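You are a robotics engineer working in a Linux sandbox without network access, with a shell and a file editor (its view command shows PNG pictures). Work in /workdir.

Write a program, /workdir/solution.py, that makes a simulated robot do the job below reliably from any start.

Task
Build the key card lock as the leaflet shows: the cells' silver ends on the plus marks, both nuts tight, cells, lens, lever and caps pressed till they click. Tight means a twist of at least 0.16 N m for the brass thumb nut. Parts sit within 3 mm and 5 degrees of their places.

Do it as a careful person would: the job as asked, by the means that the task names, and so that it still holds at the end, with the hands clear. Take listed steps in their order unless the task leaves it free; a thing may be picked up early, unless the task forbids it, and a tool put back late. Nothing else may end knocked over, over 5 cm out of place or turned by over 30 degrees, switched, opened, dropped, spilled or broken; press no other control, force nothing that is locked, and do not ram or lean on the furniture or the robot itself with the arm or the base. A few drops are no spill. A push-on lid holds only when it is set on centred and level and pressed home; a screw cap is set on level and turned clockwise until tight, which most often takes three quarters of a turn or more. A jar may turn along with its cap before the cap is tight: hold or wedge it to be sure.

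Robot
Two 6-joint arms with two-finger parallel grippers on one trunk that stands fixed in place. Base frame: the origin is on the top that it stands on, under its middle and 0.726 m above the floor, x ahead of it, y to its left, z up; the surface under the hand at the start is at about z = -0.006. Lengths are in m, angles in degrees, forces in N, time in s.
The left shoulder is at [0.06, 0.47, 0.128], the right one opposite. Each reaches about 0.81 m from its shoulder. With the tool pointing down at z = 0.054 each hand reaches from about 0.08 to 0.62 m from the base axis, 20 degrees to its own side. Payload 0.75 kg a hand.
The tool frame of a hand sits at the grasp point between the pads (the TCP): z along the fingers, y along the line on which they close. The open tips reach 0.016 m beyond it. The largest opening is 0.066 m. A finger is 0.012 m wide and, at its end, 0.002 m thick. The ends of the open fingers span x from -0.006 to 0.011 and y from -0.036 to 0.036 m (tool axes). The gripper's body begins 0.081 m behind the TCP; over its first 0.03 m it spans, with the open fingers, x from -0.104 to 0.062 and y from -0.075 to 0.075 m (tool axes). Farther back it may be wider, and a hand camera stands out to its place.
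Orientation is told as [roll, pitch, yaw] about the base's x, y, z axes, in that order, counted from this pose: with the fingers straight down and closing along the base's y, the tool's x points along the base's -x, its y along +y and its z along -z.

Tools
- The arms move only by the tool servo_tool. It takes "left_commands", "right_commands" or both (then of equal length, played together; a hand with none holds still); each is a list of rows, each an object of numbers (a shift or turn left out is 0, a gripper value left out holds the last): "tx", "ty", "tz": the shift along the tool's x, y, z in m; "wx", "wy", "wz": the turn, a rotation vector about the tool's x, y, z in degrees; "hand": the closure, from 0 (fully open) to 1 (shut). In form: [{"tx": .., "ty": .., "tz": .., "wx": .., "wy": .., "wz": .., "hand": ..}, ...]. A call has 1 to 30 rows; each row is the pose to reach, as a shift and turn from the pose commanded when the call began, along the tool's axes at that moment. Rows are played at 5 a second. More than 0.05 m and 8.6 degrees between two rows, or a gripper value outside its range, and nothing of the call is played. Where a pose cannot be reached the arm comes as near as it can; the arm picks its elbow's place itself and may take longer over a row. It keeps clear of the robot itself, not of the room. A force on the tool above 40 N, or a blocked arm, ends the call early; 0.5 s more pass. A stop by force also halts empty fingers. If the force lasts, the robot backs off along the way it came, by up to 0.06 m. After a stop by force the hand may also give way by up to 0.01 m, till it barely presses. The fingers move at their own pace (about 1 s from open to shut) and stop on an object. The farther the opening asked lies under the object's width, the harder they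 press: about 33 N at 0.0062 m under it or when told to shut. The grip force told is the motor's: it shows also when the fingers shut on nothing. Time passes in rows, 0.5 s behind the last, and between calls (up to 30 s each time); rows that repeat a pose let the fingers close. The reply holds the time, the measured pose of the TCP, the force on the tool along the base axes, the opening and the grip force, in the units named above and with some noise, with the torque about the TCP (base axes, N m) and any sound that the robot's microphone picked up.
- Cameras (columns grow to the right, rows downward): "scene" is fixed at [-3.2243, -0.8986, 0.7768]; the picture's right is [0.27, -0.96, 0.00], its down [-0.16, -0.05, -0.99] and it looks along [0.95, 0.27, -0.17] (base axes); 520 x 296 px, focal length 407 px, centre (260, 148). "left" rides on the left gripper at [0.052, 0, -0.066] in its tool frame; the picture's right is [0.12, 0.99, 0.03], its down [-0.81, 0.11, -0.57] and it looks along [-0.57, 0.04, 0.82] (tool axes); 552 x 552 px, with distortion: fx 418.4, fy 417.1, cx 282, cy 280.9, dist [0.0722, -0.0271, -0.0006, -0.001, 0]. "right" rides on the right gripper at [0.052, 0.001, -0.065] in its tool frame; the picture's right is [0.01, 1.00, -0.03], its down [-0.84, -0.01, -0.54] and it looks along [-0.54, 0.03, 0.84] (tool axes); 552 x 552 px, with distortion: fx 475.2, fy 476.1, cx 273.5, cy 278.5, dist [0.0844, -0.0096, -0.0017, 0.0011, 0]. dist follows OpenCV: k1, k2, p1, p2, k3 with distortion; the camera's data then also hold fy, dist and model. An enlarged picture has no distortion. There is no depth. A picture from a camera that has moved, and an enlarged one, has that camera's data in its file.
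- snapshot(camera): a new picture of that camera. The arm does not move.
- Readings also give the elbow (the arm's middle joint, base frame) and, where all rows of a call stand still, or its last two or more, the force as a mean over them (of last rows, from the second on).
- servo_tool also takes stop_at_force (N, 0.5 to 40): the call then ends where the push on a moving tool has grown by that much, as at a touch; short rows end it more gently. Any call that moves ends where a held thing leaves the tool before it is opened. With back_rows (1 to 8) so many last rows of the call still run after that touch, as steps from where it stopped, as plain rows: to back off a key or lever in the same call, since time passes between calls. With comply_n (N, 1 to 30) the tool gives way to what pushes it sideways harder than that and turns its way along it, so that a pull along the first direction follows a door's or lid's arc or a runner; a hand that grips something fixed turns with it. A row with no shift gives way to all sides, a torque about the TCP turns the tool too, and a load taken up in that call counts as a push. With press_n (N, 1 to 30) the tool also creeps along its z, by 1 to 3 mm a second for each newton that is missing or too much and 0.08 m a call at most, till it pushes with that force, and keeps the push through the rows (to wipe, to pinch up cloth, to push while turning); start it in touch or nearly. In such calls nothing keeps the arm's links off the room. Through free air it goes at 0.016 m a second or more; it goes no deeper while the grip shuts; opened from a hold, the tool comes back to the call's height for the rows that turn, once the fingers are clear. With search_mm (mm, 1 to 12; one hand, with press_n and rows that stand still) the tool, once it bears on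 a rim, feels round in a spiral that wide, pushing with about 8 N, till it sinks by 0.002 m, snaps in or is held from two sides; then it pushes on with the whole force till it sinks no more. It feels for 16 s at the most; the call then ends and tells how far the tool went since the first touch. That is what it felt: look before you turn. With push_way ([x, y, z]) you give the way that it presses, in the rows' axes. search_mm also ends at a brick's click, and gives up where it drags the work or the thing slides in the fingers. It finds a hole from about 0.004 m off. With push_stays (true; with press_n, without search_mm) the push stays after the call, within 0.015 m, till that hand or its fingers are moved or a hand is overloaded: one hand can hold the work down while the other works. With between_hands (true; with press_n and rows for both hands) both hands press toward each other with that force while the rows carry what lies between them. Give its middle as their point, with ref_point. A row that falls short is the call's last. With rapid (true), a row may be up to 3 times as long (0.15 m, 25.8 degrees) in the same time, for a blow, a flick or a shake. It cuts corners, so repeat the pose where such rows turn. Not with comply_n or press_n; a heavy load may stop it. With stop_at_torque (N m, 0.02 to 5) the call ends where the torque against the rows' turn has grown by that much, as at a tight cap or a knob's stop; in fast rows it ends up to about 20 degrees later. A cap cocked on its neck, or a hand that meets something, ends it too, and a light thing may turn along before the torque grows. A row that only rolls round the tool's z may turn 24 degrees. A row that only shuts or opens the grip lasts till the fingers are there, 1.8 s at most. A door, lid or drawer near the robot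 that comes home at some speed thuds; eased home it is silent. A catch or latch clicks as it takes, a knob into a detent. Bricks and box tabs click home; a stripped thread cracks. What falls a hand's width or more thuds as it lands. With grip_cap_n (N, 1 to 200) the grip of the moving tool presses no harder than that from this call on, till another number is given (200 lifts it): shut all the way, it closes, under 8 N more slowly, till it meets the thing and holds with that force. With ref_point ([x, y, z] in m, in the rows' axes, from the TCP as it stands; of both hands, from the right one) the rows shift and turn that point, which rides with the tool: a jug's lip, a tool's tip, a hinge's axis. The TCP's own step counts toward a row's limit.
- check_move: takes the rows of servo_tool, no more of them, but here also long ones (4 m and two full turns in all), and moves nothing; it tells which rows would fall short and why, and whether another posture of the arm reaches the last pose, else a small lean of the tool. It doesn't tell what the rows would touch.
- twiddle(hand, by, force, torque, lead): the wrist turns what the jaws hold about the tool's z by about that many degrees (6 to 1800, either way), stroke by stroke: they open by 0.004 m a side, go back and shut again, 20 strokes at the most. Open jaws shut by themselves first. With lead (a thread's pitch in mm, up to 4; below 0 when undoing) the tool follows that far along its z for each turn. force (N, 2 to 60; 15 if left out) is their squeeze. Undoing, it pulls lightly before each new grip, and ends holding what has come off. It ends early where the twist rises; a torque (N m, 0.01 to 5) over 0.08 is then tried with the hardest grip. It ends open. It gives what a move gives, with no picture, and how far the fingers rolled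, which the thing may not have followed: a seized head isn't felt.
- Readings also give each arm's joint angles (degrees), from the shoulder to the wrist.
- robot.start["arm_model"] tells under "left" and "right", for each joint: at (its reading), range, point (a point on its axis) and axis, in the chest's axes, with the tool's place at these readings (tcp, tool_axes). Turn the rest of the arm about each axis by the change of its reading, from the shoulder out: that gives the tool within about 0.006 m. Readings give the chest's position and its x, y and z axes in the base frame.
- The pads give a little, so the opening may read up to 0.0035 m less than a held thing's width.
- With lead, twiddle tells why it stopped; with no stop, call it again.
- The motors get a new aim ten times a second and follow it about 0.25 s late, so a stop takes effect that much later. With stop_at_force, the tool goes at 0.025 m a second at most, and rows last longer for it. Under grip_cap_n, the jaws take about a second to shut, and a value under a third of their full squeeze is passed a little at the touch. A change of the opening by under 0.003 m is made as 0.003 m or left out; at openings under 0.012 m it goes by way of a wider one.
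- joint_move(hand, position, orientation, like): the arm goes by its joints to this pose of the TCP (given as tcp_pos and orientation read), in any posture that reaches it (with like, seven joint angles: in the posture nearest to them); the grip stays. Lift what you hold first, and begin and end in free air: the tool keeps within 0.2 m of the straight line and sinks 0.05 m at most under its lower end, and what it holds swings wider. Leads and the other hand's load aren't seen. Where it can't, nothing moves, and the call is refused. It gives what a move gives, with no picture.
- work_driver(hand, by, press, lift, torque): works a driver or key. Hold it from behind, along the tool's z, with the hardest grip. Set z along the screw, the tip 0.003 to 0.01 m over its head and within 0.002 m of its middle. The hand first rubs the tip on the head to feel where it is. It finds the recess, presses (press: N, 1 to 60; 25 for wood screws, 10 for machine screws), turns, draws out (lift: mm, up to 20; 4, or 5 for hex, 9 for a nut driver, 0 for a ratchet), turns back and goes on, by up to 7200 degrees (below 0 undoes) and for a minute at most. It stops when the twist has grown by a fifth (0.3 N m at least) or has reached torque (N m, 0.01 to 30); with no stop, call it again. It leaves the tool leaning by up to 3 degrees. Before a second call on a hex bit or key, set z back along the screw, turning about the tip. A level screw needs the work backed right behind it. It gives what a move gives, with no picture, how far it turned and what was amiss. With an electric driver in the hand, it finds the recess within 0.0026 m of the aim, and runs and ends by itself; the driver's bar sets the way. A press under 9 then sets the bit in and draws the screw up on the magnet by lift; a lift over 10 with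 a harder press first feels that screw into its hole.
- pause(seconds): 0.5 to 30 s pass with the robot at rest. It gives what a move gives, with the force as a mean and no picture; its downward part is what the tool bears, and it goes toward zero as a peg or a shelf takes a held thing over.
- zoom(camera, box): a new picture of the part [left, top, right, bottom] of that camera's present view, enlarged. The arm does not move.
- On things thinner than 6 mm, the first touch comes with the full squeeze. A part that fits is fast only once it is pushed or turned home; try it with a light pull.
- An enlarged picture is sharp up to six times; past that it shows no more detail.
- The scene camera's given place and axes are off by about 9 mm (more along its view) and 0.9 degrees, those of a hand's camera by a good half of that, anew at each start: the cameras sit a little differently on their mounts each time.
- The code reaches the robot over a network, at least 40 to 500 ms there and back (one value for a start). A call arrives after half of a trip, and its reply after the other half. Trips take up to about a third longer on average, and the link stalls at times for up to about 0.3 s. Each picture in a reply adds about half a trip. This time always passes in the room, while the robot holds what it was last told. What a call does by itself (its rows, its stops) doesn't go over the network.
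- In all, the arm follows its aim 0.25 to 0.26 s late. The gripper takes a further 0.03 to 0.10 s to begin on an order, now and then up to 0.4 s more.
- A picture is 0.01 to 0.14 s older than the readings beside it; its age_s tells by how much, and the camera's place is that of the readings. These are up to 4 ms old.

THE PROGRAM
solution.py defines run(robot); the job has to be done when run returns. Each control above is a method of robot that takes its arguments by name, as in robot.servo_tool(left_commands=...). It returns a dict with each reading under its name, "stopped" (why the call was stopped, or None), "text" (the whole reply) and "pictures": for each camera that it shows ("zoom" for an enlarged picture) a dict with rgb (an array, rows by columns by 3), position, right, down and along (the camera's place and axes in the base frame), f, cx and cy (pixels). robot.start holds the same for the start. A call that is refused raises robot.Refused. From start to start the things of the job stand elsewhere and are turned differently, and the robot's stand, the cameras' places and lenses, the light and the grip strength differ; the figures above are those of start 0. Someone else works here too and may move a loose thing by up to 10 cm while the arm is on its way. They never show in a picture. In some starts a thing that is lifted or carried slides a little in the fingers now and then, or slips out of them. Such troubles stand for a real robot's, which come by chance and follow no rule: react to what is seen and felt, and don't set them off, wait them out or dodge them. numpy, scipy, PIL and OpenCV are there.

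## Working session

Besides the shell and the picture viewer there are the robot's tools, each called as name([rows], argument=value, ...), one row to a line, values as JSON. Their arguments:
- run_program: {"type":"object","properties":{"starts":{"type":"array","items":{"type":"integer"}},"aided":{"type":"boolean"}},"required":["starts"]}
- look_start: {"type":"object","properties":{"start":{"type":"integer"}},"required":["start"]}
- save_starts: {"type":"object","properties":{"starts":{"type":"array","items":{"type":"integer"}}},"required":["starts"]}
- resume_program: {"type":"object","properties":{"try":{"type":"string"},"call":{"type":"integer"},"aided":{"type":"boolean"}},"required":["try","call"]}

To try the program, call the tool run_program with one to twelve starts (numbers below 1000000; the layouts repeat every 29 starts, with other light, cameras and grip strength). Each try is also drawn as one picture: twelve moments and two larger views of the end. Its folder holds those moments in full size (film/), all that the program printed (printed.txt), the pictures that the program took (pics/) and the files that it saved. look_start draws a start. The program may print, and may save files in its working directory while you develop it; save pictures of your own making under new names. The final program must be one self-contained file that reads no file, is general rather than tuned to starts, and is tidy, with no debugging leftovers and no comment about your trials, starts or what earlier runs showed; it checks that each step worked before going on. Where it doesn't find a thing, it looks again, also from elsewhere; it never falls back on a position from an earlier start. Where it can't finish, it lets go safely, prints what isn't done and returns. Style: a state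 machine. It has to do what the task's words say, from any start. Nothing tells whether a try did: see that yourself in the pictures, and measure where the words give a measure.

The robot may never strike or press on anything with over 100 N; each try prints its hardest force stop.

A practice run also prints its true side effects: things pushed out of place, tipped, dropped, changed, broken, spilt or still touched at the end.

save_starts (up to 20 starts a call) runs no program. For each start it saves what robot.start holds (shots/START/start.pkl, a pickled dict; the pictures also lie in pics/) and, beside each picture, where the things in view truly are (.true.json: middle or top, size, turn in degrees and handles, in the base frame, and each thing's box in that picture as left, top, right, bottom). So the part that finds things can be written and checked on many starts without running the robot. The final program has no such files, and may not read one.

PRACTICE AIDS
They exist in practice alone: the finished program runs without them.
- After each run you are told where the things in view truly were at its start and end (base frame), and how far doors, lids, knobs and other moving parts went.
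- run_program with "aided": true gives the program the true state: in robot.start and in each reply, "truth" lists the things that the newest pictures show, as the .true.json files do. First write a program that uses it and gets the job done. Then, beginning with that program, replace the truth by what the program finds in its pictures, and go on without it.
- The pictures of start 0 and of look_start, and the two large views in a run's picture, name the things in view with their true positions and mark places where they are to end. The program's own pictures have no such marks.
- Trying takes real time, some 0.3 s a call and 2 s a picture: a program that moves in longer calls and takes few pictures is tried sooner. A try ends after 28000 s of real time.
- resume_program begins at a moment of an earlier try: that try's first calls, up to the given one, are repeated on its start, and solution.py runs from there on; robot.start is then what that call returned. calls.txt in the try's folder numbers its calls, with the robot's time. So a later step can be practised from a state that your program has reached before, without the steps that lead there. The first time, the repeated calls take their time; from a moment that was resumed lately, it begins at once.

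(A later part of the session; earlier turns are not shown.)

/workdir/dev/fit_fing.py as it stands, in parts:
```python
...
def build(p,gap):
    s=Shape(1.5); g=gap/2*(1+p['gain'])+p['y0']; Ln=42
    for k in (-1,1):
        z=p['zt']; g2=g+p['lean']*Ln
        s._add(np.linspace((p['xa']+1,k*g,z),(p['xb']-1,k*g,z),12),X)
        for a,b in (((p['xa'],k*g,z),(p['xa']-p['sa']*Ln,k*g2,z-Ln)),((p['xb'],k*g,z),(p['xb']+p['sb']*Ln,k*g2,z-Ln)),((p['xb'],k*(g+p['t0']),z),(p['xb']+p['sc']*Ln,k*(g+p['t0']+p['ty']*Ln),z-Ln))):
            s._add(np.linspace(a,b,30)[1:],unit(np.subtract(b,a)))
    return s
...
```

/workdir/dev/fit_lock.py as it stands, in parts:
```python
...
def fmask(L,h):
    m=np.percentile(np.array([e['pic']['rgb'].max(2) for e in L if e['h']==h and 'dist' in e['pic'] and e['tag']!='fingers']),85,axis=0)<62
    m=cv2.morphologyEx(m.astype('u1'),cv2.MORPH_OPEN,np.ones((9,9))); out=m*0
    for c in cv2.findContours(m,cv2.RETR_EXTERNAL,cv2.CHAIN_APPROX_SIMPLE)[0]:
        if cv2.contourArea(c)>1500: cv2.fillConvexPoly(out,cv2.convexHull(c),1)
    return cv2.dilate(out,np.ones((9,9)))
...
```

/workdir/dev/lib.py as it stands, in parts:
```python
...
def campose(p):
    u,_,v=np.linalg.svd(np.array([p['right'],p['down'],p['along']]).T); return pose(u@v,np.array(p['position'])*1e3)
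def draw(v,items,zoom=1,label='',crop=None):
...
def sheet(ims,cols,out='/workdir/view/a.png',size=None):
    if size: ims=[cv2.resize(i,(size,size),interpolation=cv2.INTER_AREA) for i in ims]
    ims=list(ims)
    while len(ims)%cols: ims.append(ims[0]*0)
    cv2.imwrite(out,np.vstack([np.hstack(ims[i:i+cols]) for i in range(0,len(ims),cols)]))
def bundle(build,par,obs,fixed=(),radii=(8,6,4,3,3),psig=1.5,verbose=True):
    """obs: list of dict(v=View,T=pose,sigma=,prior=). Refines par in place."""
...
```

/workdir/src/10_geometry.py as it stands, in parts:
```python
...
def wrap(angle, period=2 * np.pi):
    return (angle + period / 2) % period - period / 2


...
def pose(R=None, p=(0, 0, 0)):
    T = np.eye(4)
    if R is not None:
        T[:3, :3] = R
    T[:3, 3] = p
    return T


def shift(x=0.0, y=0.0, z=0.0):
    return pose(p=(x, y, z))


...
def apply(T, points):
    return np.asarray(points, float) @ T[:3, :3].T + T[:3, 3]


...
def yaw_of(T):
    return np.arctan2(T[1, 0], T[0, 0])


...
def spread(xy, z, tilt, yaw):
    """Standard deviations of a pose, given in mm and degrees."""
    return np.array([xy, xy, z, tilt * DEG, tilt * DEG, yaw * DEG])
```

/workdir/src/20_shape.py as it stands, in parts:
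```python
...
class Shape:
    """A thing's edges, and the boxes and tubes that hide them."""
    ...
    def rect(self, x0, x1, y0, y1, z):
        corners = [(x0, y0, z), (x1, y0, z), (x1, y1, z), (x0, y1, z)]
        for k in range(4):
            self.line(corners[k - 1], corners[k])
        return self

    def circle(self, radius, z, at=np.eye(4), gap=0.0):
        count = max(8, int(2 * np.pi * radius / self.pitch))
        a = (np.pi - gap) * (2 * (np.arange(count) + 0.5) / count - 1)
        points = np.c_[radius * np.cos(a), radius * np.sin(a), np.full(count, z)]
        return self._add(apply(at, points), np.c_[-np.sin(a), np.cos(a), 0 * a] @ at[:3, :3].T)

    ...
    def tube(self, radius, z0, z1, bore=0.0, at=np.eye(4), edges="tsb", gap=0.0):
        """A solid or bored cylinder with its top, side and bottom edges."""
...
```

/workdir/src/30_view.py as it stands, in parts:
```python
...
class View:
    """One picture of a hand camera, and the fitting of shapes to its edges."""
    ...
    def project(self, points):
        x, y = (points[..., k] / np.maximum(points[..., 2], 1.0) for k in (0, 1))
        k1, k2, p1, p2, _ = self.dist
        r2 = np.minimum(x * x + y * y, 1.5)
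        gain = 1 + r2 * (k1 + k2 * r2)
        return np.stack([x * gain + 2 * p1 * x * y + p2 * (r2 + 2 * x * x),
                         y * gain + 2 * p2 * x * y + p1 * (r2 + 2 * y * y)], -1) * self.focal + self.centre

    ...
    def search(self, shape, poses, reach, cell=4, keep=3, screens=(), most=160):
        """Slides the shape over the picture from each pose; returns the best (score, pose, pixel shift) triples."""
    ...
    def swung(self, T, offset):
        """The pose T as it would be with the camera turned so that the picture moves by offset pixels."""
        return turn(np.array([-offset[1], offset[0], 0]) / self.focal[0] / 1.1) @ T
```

```bash
cd /workdir; cat > dev/partdata.py <<'E'
from lib import *
from fit_lock import fmask
out={}
for s in (5,18,9):
    L=pickle.load(open(f'/workdir/runs/007_start{s}/log.pkl','rb')); M={h:fmask(L,h) for h in('left','right')}
    cov=[t['size'][0] for e in L for t in e['truth'] or [] if t['name']=='lock cover']; print(s,cov[:1])
    for e in L:
        if e['tag'] in('park','survey','base'): continue
        C=campose(e['pic']); ts=[t for t in e['truth'] if t['name']==e['tag']]
        if not ts: continue
        t=min(ts,key=lambda t:norm(np.array(t['centre'])*1e3-apply(C,(0,0,120))))
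        out.setdefault(e['tag'],[]).append(dict(pic=e['pic'],mask=M[e['h']],t=t,start=s,k=max(cov)/.360,C=C))
pickle.dump(out,open('/tmp/parts.pkl','wb'))
E
cd dev; python partdata.py; cat > showpart.py <<'E'
from lib import *
D=pickle.load(open('/tmp/parts.pkl','rb')); ims=[]
size=int(sys.argv[1]); cols=int(sys.argv[2])
for a in sys.argv[3:]:
    n,idx=a.split(':')
    key=[k for k in D if k.endswith(n)][0]
    for i in map(int,idx):
        o=D[key][i]; v=View(o['pic']); p=apply(inv(o['C']),np.array(o['t']['centre'])*1e3); u,w=v.project(p); r=(max(o['t']['size'])*500+16)*v.focal[0]/p[2]
        ims.append(cv2.resize(draw(v,[],size/2/r,f"{n}{i} s{o['start']}",(u,w,r)),(size,size)))
sheet(ims,cols)
E
python showpart.py 330 4 motor:0126 board:0127 hub:012 cylinder:0
```

```text
5 [0.346]
18 [0.338]
9 [0.337]
```

View /workdir/view/a.png

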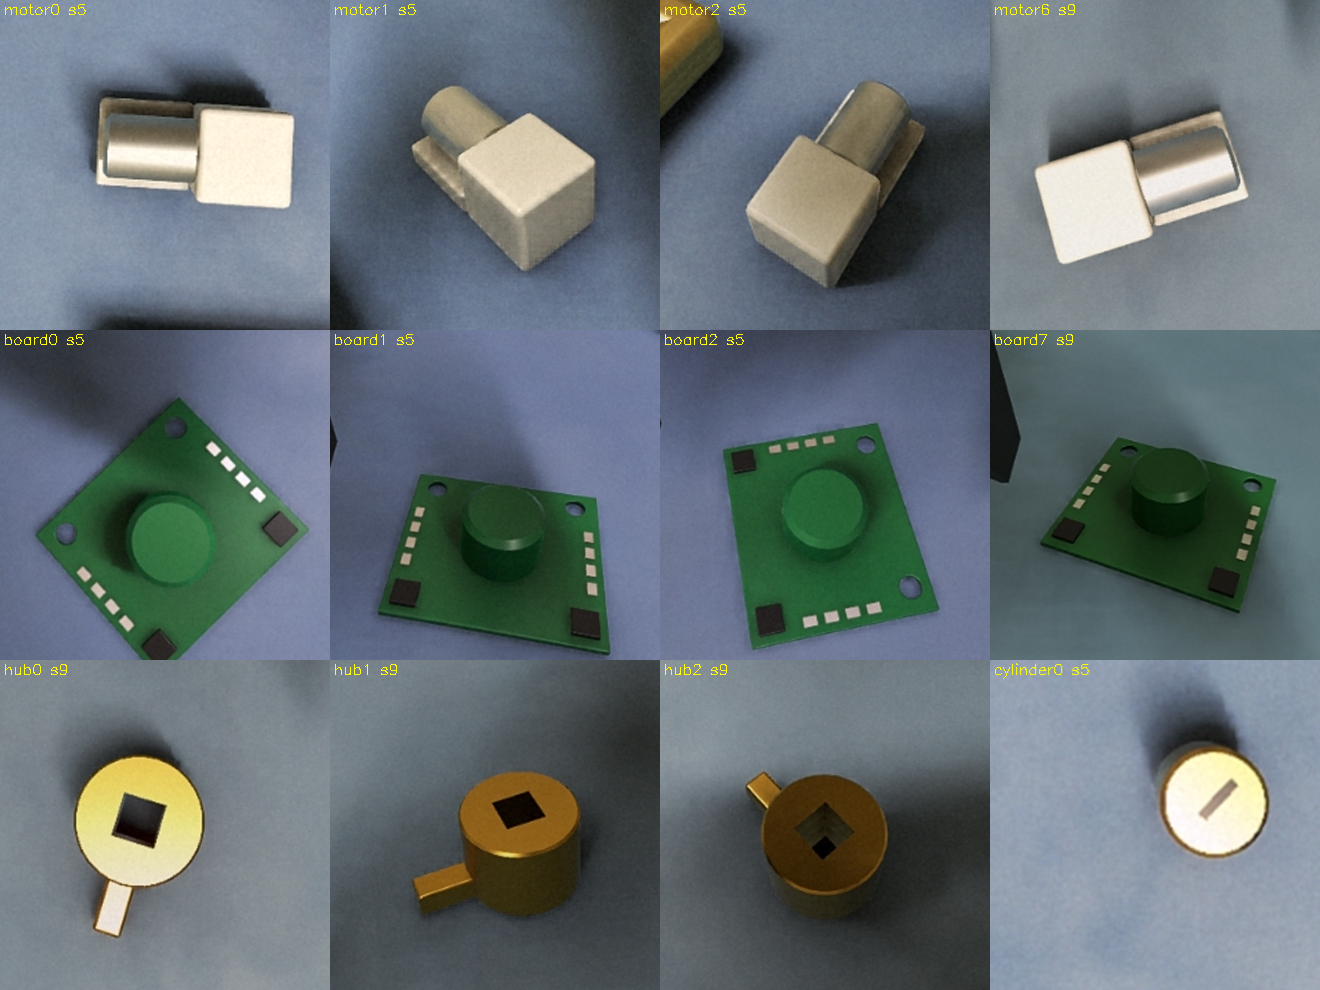

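```bash
cd /workdir/dev; python showpart.py 270 5 cylinder:147 ring:014 coil:012 nut:014 lens:014 'keyhole cap:012' 'lever cap:01' spindle:01247
```

```text
(no output)
```

View /workdir/view/a.png

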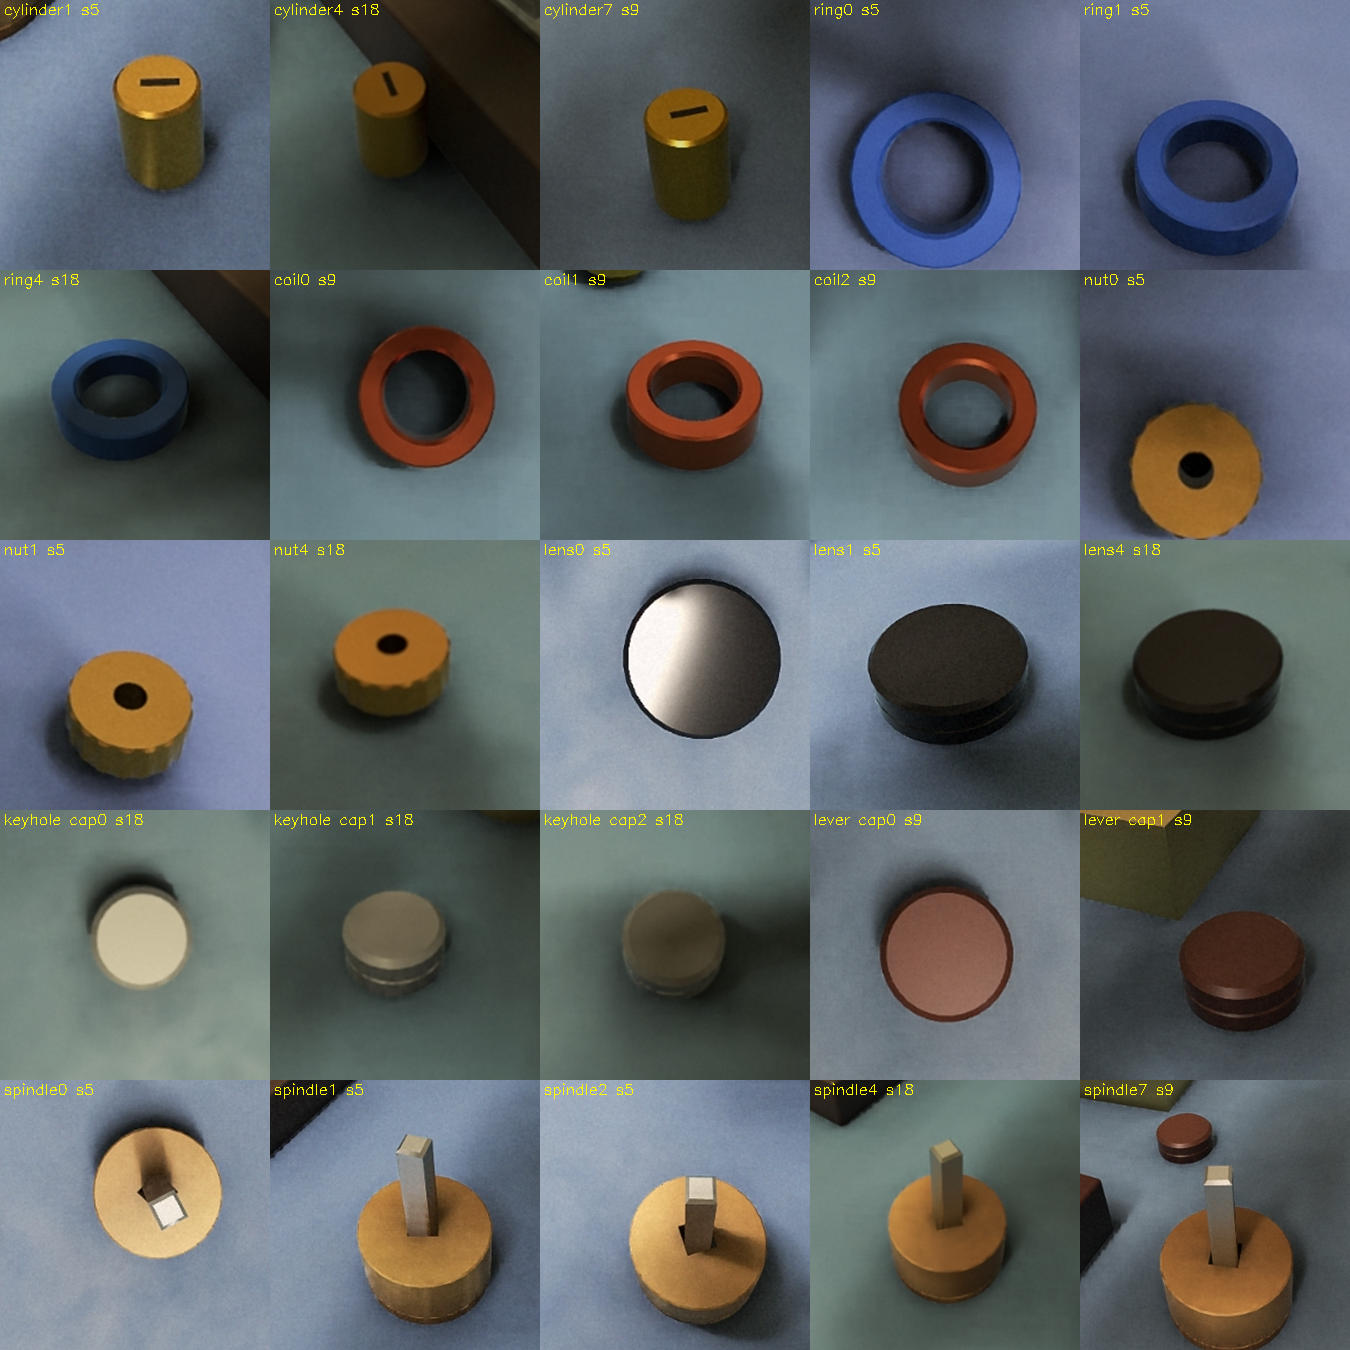

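```bash
cd /workdir/dev; python - <<'E'
import pickle
D=pickle.load(open('/tmp/parts.pkl','rb'))
for k in ('door lever','lock cover'): print([o['t'] for o in D[k]][::3])
E
python showpart.py 360 4 lever:012456 cell:01 cover:0123
```

```text
[{'name': 'door lever', 'centre': [0.406, -0.327, 0.005], 'size': [0.027, 0.126, 0.038], 'yaw': 43.0, 'tilt': 90, 'foot_top_z': [-0.011, 0.021]}, {'name': 'door lever', 'centre': [0.408, -0.31, 0.018], 'size': [0.026, 0.123, 0.037], 'yaw': -170.0, 'tilt': 0, 'foot_top_z': [0.0, 0.037]}, {'name': 'door lever', 'centre': [0.496, -0.406, 0.002], 'size': [0.026, 0.123, 0.037], 'yaw': -174.0, 'tilt': 90, 'foot_top_z': [-0.014, 0.017]}]
[{'name': 'lock cover', 'centre': [0.434, 0.011, 0.01], 'size': [0.346, 0.059, 0.034], 'yaw': -82.0, 'tilt': 0, 'foot_top_z': [-0.007, 0.027]}, {'name': 'lock cover', 'centre': [0.447, -0.019, 0.007], 'size': [0.337, 0.057, 0.033], 'yaw': -81.0, 'tilt': 0, 'foot_top_z': [-0.01, 0.023]}]
```

View /workdir/view/a.png

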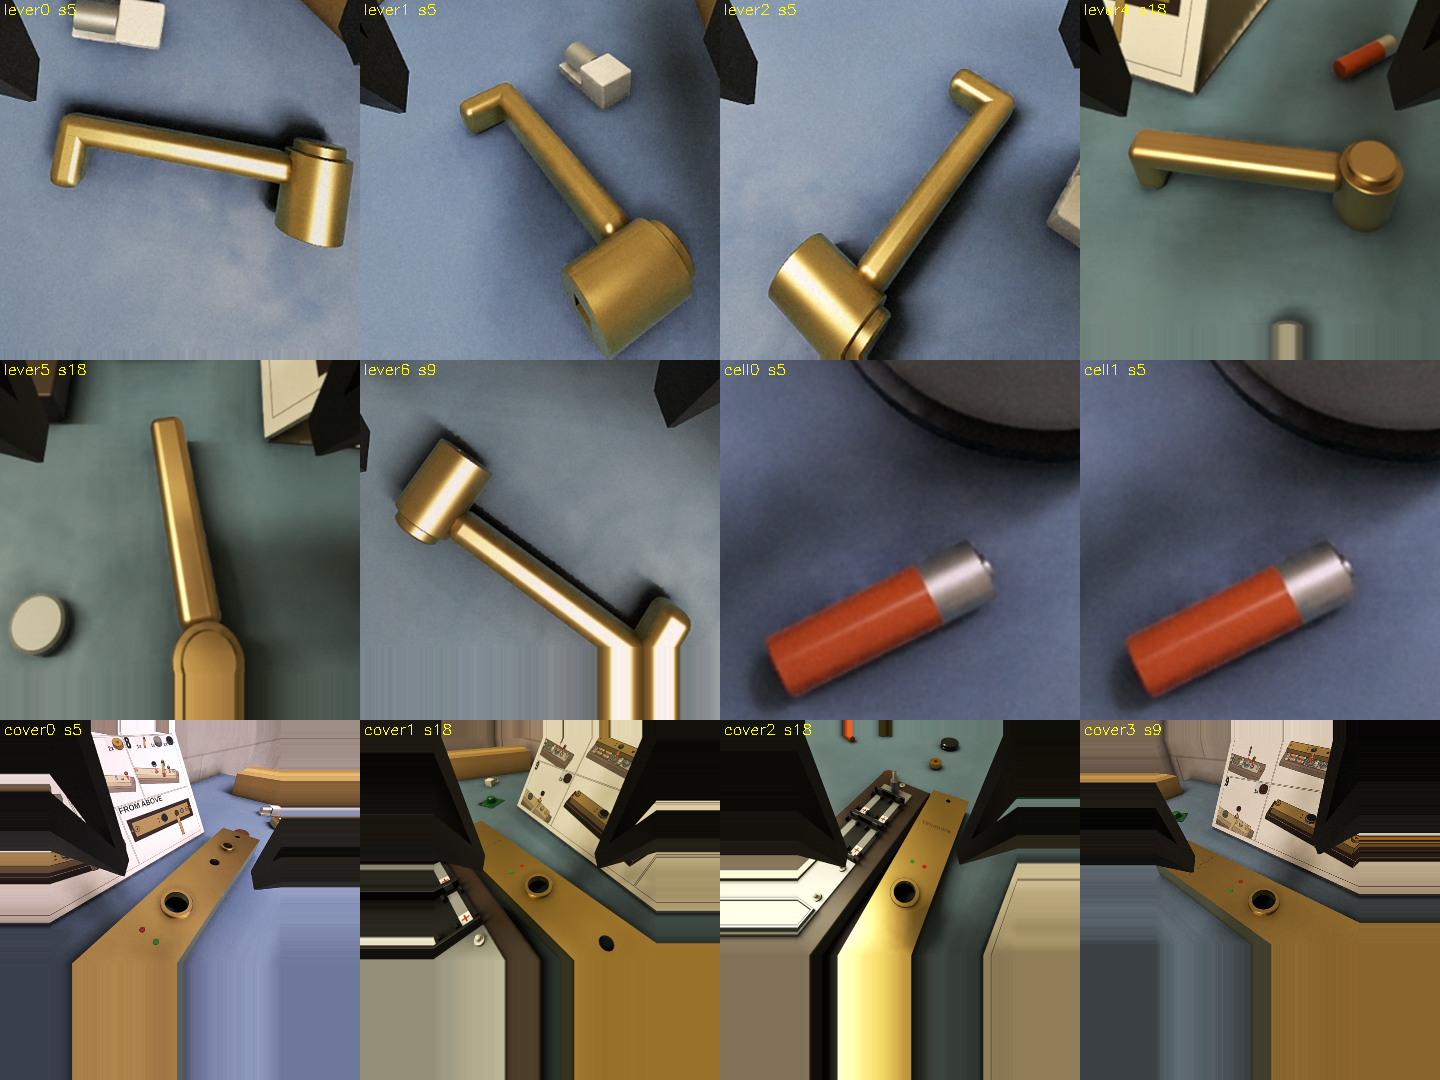

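```bash
cd /workdir/dev; python - <<'E'
import json,glob,numpy as np,collections
np.set_printoptions(precision=2,suppress=True,linewidth=200)
S=collections.defaultdict(dict)
for s in range(40):
    for f in glob.glob(f'/workdir/shots/{s}/pics/*.true.json'):
        d=json.load(open(f)); d=d if isinstance(d,list) else d.get('things',d)
        for t in d: S[t['name']][s]=np.array(t['size'])*1e3
K={s:v[0]/360 for s,v in S['lock cover'].items()}
print(np.array(sorted(K.values())))
for n,d in S.items():
    a=np.array([v/K[s] for s,v in d.items() if s in K])
    if len(a): print(n,len(a),a.mean(0),a.std(0))
E
```

```text
[0.91 0.91 0.91 0.91 0.91 0.91 0.91 0.91 0.91 0.91 0.91 0.91 0.93 0.93 0.93 0.93 0.93 0.94 0.94 0.94 0.94 0.95 0.96 0.96 0.96 0.97 0.98 0.98 0.98 0.98 0.99 0.99 0.99 0.99 0.99 0.99 1.   1.01 1.01
 1.01]
lock motor 36 [20.46 42.78 19.47] [0.31 0.23 0.28]
spring ring 34 [40.55 40.55 11.12] [0.24 0.24 0.29]
lock cover 40 [360.    61.28  35.33] [0.   0.26 0.24]
orange lock cell 37 [51.45 14.08 14.08] [0.26 0.24 0.24]
door lever 31 [ 28.3  131.42  39.6 ] [0.31 0.28 0.23]
card lock leaflet 10 [445.54 204.17 281.4 ] [27.43 12.47 17.27]
circuit board 35 [50.98 44.89 15.22] [0.37 0.26 0.24]
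reader coil 33 [32.46 32.46 11.12] [0.35 0.35 0.28]
square spindle 18 [ 8.16  8.16 55.11] [0.33 0.33 0.31]
key cylinder 24 [17.33 17.33 23.42] [0.29 0.29 0.29]
brass thumb nut 31 [24.46 24.46 14.17] [0.31 0.31 0.22]
reader lens 35 [42.8  42.8  13.14] [0.23 0.23 0.22]
keyhole cap 31 [24.43 24.43 12.08] [0.28 0.28 0.22]
wooden spindle holder 5 [44.74 44.74 22.47] [0.23 0.23 0.24]
carton of spare cells 7 [114.99 251.08  64.22] [ 7.54 13.61  3.12]
lever hub 33 [37.24 25.23 18.4 ] [0.29 0.28 0.28]
lever cap 6 [28.61 28.61 12.08] [0.19 0.19 0.15]
carton of blank cards 4 [115.47 244.63  61.23] [7.46 8.25 1.86]
```

```bash
cd /workdir/dev; cat > fit_parts.py <<'E'
from lib import *
from types import SimpleNamespace as NS
D=pickle.load(open('/tmp/parts.pkl','rb'))
def puck(s,r,h,c,c2=None,z0=0,at=np.eye(4),cb=.5,bore=0):
    c2=c if c2 is None else c2
    return s.tube(r,z0+cb,h-c2,bore+(1.2 if bore else 0),at=at).tube(r-c,z0,h,bore+(1.2 if bore else 0),edges='t',at=at)
def motor(p):
    s=Shape().box(-p.w,p.w,-p.l,p.y1,p.b,p.h).box(-p.w2,p.w2,p.y1,p.l,p.b,p.t)
    return s.tube(p.r,p.y1,p.y2,at=shift(0,0,p.cz)@ALONG_Y)
def board(p):
    s=Shape().box(-p.w,p.w,-p.l,p.l,0,p.t,'tb'); puck(s,p.r,p.h,p.c,p.c2,p.t,shift(0,p.by),0)
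    for k in(-1,1):
        s.circle(p.hr,p.t,shift(k*p.hx,p.hy)); s.box(k*p.cx-p.cw,k*p.cx+p.cw,p.cy-p.cw,p.cy+p.cw,p.t,p.ch,'tb')
        for j in range(4): s.rect(k*p.px-p.pw,k*p.px+p.pw,p.py+j*p.pp-p.pl,p.py+j*p.pp+p.pl,p.t)
    return s
def hub(p):
    s=puck(Shape(),p.r,p.h,p.c); return s.rect(-p.q,p.q,-p.q,p.q,p.h).box(-p.tl,-p.r+.3,-p.tw,p.tw,p.t0,p.t1)
def key(p): return puck(Shape(),p.r,p.h,p.c).rect(-p.a,p.a,-p.b,p.b,p.h)
def ring(p): return puck(Shape(),p.r,p.h,p.c,bore=p.b).tube(p.r-1,0,p.h-p.d2,p.b,edges='').circle(p.b+p.d,p.h).circle(p.b,p.h-p.d2).circle(p.b,p.d3)
def nut(p): return Shape().tube(p.r,p.z0,p.h).circle(p.b,p.h2)
def cap(p): return puck(Shape(),p.r,p.h,p.c).circle(p.r,p.g)
def spindle(p):
    s=Shape().box(-p.w,p.w,-p.w,p.w,p.z0,p.z1,'ts').rect(-p.u,p.u,-p.u,p.u,p.z1+p.w-p.u); return s.tube(p.r,0,p.h).rect(-p.q,p.q,-p.q,p.q,p.h)
def cell(p):
    A=shift(0,0,p.r)@ALONG_X; return Shape().tube(p.r,p.x0,p.x1,at=A).circle(p.r,p.xs,A).tube(p.n,p.x1,p.x2,at=A,edges='ts')
def lever(p):
    s=Shape(2.); puck(s,p.r,p.h,p.c); puck(s,p.br,p.bh,p.bc,z0=p.h,cb=0); s.rect(-p.q,p.q,-p.q,p.q,0)
    s.tube(p.ar,-p.L,-p.r+1,at=shift(0,0,p.az)@ALONG_Y,edges='s'); s.tube(p.rr,p.rz,p.az,at=shift(0,-p.L),edges='sb'); return s
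M={'lock motor':(motor,dict(w=10,w2=10,l=21,y1=-1,b=.3,h=19,t=3,r=7.5,y2=20,cz=10),('l','b')),
'circuit board':(board,dict(w=25,l=22,t=2,r=8.5,h=15,c=1.2,c2=1.2,by=0,hr=2.4,hx=19,hy=17,cx=19,cy=-16,cw=3,ch=3,px=21,pw=1,py=-7.5,pp=5,pl=1.5),('w',)),
'lever hub':(hub,dict(r=12.4,h=18,c=.6,q=4.6,tl=24,tw=3,t0=.3,t1=5),('r',)),
'key cylinder':(key,dict(r=8.5,h=23,c=1,a=4,b=.8),('r',)),
'spring ring':(ring,dict(r=19.9,h=11,c=.5,b=12.8,d=1.2,d2=1.2,d3=1.2),('r',)),
'reader coil':(ring,dict(r=15.9,h=11,c=.5,b=10,d=1.2,d2=1.2,d3=1.2),('r',)),
'brass thumb nut':(nut,dict(r=11.8,z0=4,h=14,h2=14,b=3.2),('r','h2')),
'reader lens':(cap,dict(r=21,h=13,c=1.5,g=6),('r',)),'keyhole cap':(cap,dict(r=12,h=12,c=1.5,g=6),('r',)),'lever cap':(cap,dict(r=14,h=12,c=1.5,g=6),('r',)),
'square spindle':(spindle,dict(w=4,z0=4,z1=57,u=3,r=22,h=22,q=5.5),('r','z0')),
'orange lock cell':(cell,dict(r=6.95,x0=-25,x1=24,xs=12,n=2.5,x2=25.2),('x0','x1')),
'door lever':(lever,dict(r=13.9,h=33,c=1,br=11,bh=38.9,bc=1,q=5,ar=6,L=109,az=25,rr=6,rz=4),('r',))}
ims=[]
for name in M:
    if not any(name.endswith(a) for a in sys.argv[1:]): continue
    f,par,fixed=M[name]; build=lambda p:f(NS(**p)); S=build(par); obs=[]
    for o in D[name]:
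        v=View(o['pic']); v.blocked=o['mask']; t=o['t']; c=np.array(t['centre'])*1e3; k=o['k']*1.019
        mid=np.array({'door lever':(0,-50.6,19.4),'lever hub':(-6,0,9),'square spindle':(0,0,31)}.get(name,(0,0,t['size'][2]*500/k)))
        Ts=[]
        for a in (0,90,180,270):
          for da in(-4,0,4):
            for tl in ((0,) if t['tilt']<45 or 'cell' in name else (90,-90)):
              for z in(.95,1,1.05):
                T=inv(o['C'])@pose(rot(Z*(t['yaw']+a+da)*DEG)@rot(Y*tl*DEG),c); T[:3,3]*=z/k; Ts.append(T@shift(*-mid))
        cs=v.search(S,Ts,70,4,10)
        if not cs: continue
        F=max((v.fit(S,v.swung(T,d),spread(5,5,2,5),6) for _,T,d in cs),key=lambda f:f.score); W=o['C']@F.T
        print('%.2f/%d'%(F.score,wrap(yaw_of(W)-t['yaw']*DEG)/DEG),end=' ')
        obs.append(dict(v=v,T=F.T,sigma=spread(5,5,2,5),mid=mid,score=F.score))
    obs=[o for o in obs if o['score']>.15]
    print('\n',name,end=' '); bundle(build,par,obs,fixed,radii=(6,6,4,4,3,3,3))
    for o in obs[1:3]:
        p=apply(o['T'],o['mid']); r=(max(t['size'])*500+8)*o['v'].focal[0]/p[2]; ims.append(cv2.resize(draw(o['v'],[(build(par),o['T'])],141/r,'%.2f'%o['score'],(*o['v'].project(p),r))[:280,:280],(280,280)))
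sheet(ims,6)
E
python fit_parts.py motor board hub cylinder ring coil nut lens cap spindle cell lever
```

```text
0.62/3 0.55/3 0.62/3 0.66/0 0.60/0 0.68/1 0.60/-2 0.46/-4 0.54/-2 
 lock motor score 0.597 w=9.83, w2=10.11, l=21.00, y1=-1.47, b=0.30, h=18.81?, t=4.99?, r=7.03, y2=18.72, cz=11.60?
0.56/0 0.48/0 0.53/0 0.60/0 0.50/1 0.50/0 0.62/1 0.52/1 0.52/1 
 circuit board score 0.691 w=25.00, l=22.01, t=1.63, r=9.93, h=15.13?, c=1.44, c2=1.78?, by=-0.02, hr=2.44, hx=18.90, hy=16.93, cx=19.95, cy=-16.97, cw=3.08, ch=2.54?, px=22.96, pw=2.07, py=-7.98, pp=5.02, pl=1.67
0.62/0 0.70/-3 0.63/-3 
 lever hub score 0.741 r=12.40, h=17.93?, c=0.02, q=4.27, tl=24.09?, tw=2.60, t0=0.17?, t1=5.40?
0.85/-86 0.76/92 0.63/93 0.74/91 0.66/-88 0.60/93 0.74/-92 0.76/-91 0.56/86 
 key cylinder score 0.744 r=8.50, h=22.97?, c=-0.01, a=4.81?, b=0.82
0.68/86 0.69/-85 0.66/-3 0.72/86 0.66/177 0.69/-4 0.63/3 0.78/84 0.72/173 
 spring ring score 0.671 r=19.90, h=11.17?, c=0.04, b=12.87, d=0.91, d2=1.04, d3=1.62?
0.73/-94 0.81/-5 0.76/92 
 reader coil score 0.810 r=15.90, h=9.98?, c=-0.04, b=10.30, d=-0.04, d2=0.34?, d3=0.99?
0.78/-89 0.70/86 0.66/-175 0.84/-94 0.66/176 0.61/176 0.82/85 0.69/92 0.66/0 
 brass thumb nut score 0.691 r=11.80, z0=5.21?, h=13.85?, h2=14.00, b=3.15
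0.86/85 0.68/175 0.68/174 0.71/90 0.75/-89 0.73/-179 0.74/4 0.66/-175 0.66/1 
 reader lens score 0.672 r=21.00, h=12.97, c=1.46, g=6.09?
0.59/93 0.51/-179 0.57/91 
 keyhole cap score 0.561 r=12.00, h=11.98?, c=1.57, g=4.68?
0.83/94 0.72/-1 0.50/-85 
 lever cap score 0.649 r=14.00, h=12.12?, c=1.50, g=6.06?
0.72/-87 0.72/-175 0.72/-85 0.48/-86 0.71/91 0.77/-177 0.62/88 0.67/-90 0.68/-93 
 square spindle score 0.646 w=4.03, z0=4.00, z1=56.74?, u=3.05, r=22.00, h=21.15?, q=4.56
0.60/0 0.61/0 0.60/0 0.64/-179 0.69/-1 0.59/-179 0.64/177 0.69/177 0.61/177 
 orange lock cell score 0.602 r=6.99, x0=-25.00, x1=24.00, xs=11.10, n=2.35?, x2=25.30?
0.61/31 0.40/72 0.59/66 0.62/2 0.53/1 0.67/2 0.56/-18 0.54/155 0.56/5 
 door lever score 0.550 r=13.90, h=33.41?, c=-0.02, br=10.01, bh=38.61?, bc=0.01, q=5.06?, ar=5.99, L=109.00?, az=25.19?, rr=5.18, rz=1.38?
```

View /workdir/view/a.png

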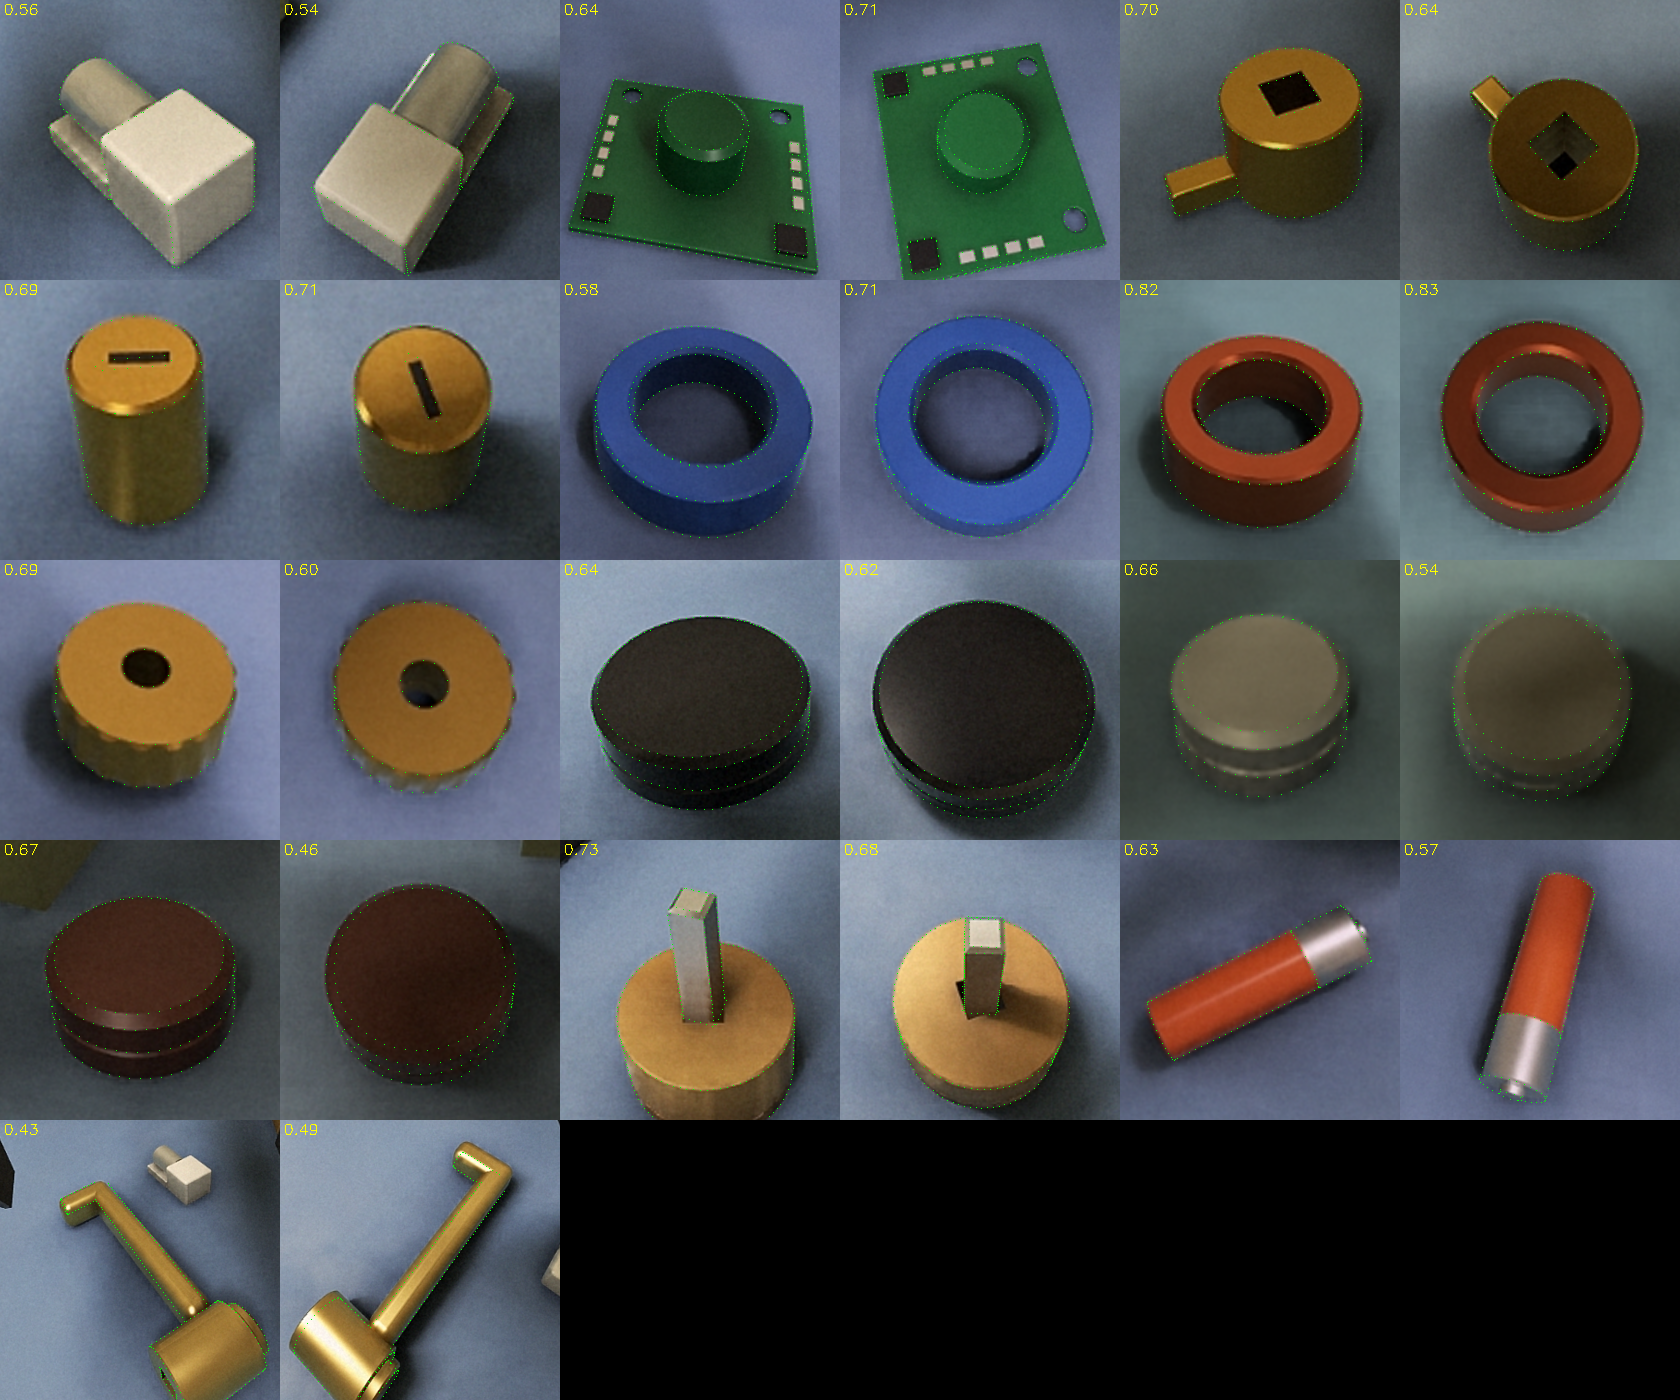

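```bash
cd /workdir; ls runs/011_start23/film | head -20; python - <<'E'
import pickle
s=pickle.load(open('shots/0/start.pkl','rb')); print(s['arm_model']['left']['range'])
E
```

```text
00_0s.png
01_11s.png
02_23s.png
03_41s.png
04_51s.png
05_61s.png
06_73s.png
07_85s.png
08_97s.png
09_116s.png
10_130s.png
11_141s.png
[[-175.0, 175.0], [-104.0, 70.0], [0.0, 0.0], [2.0, 178.0], [-175.0, 175.0], [-105.0, 126.0], [-175.0, 175.0]]
```

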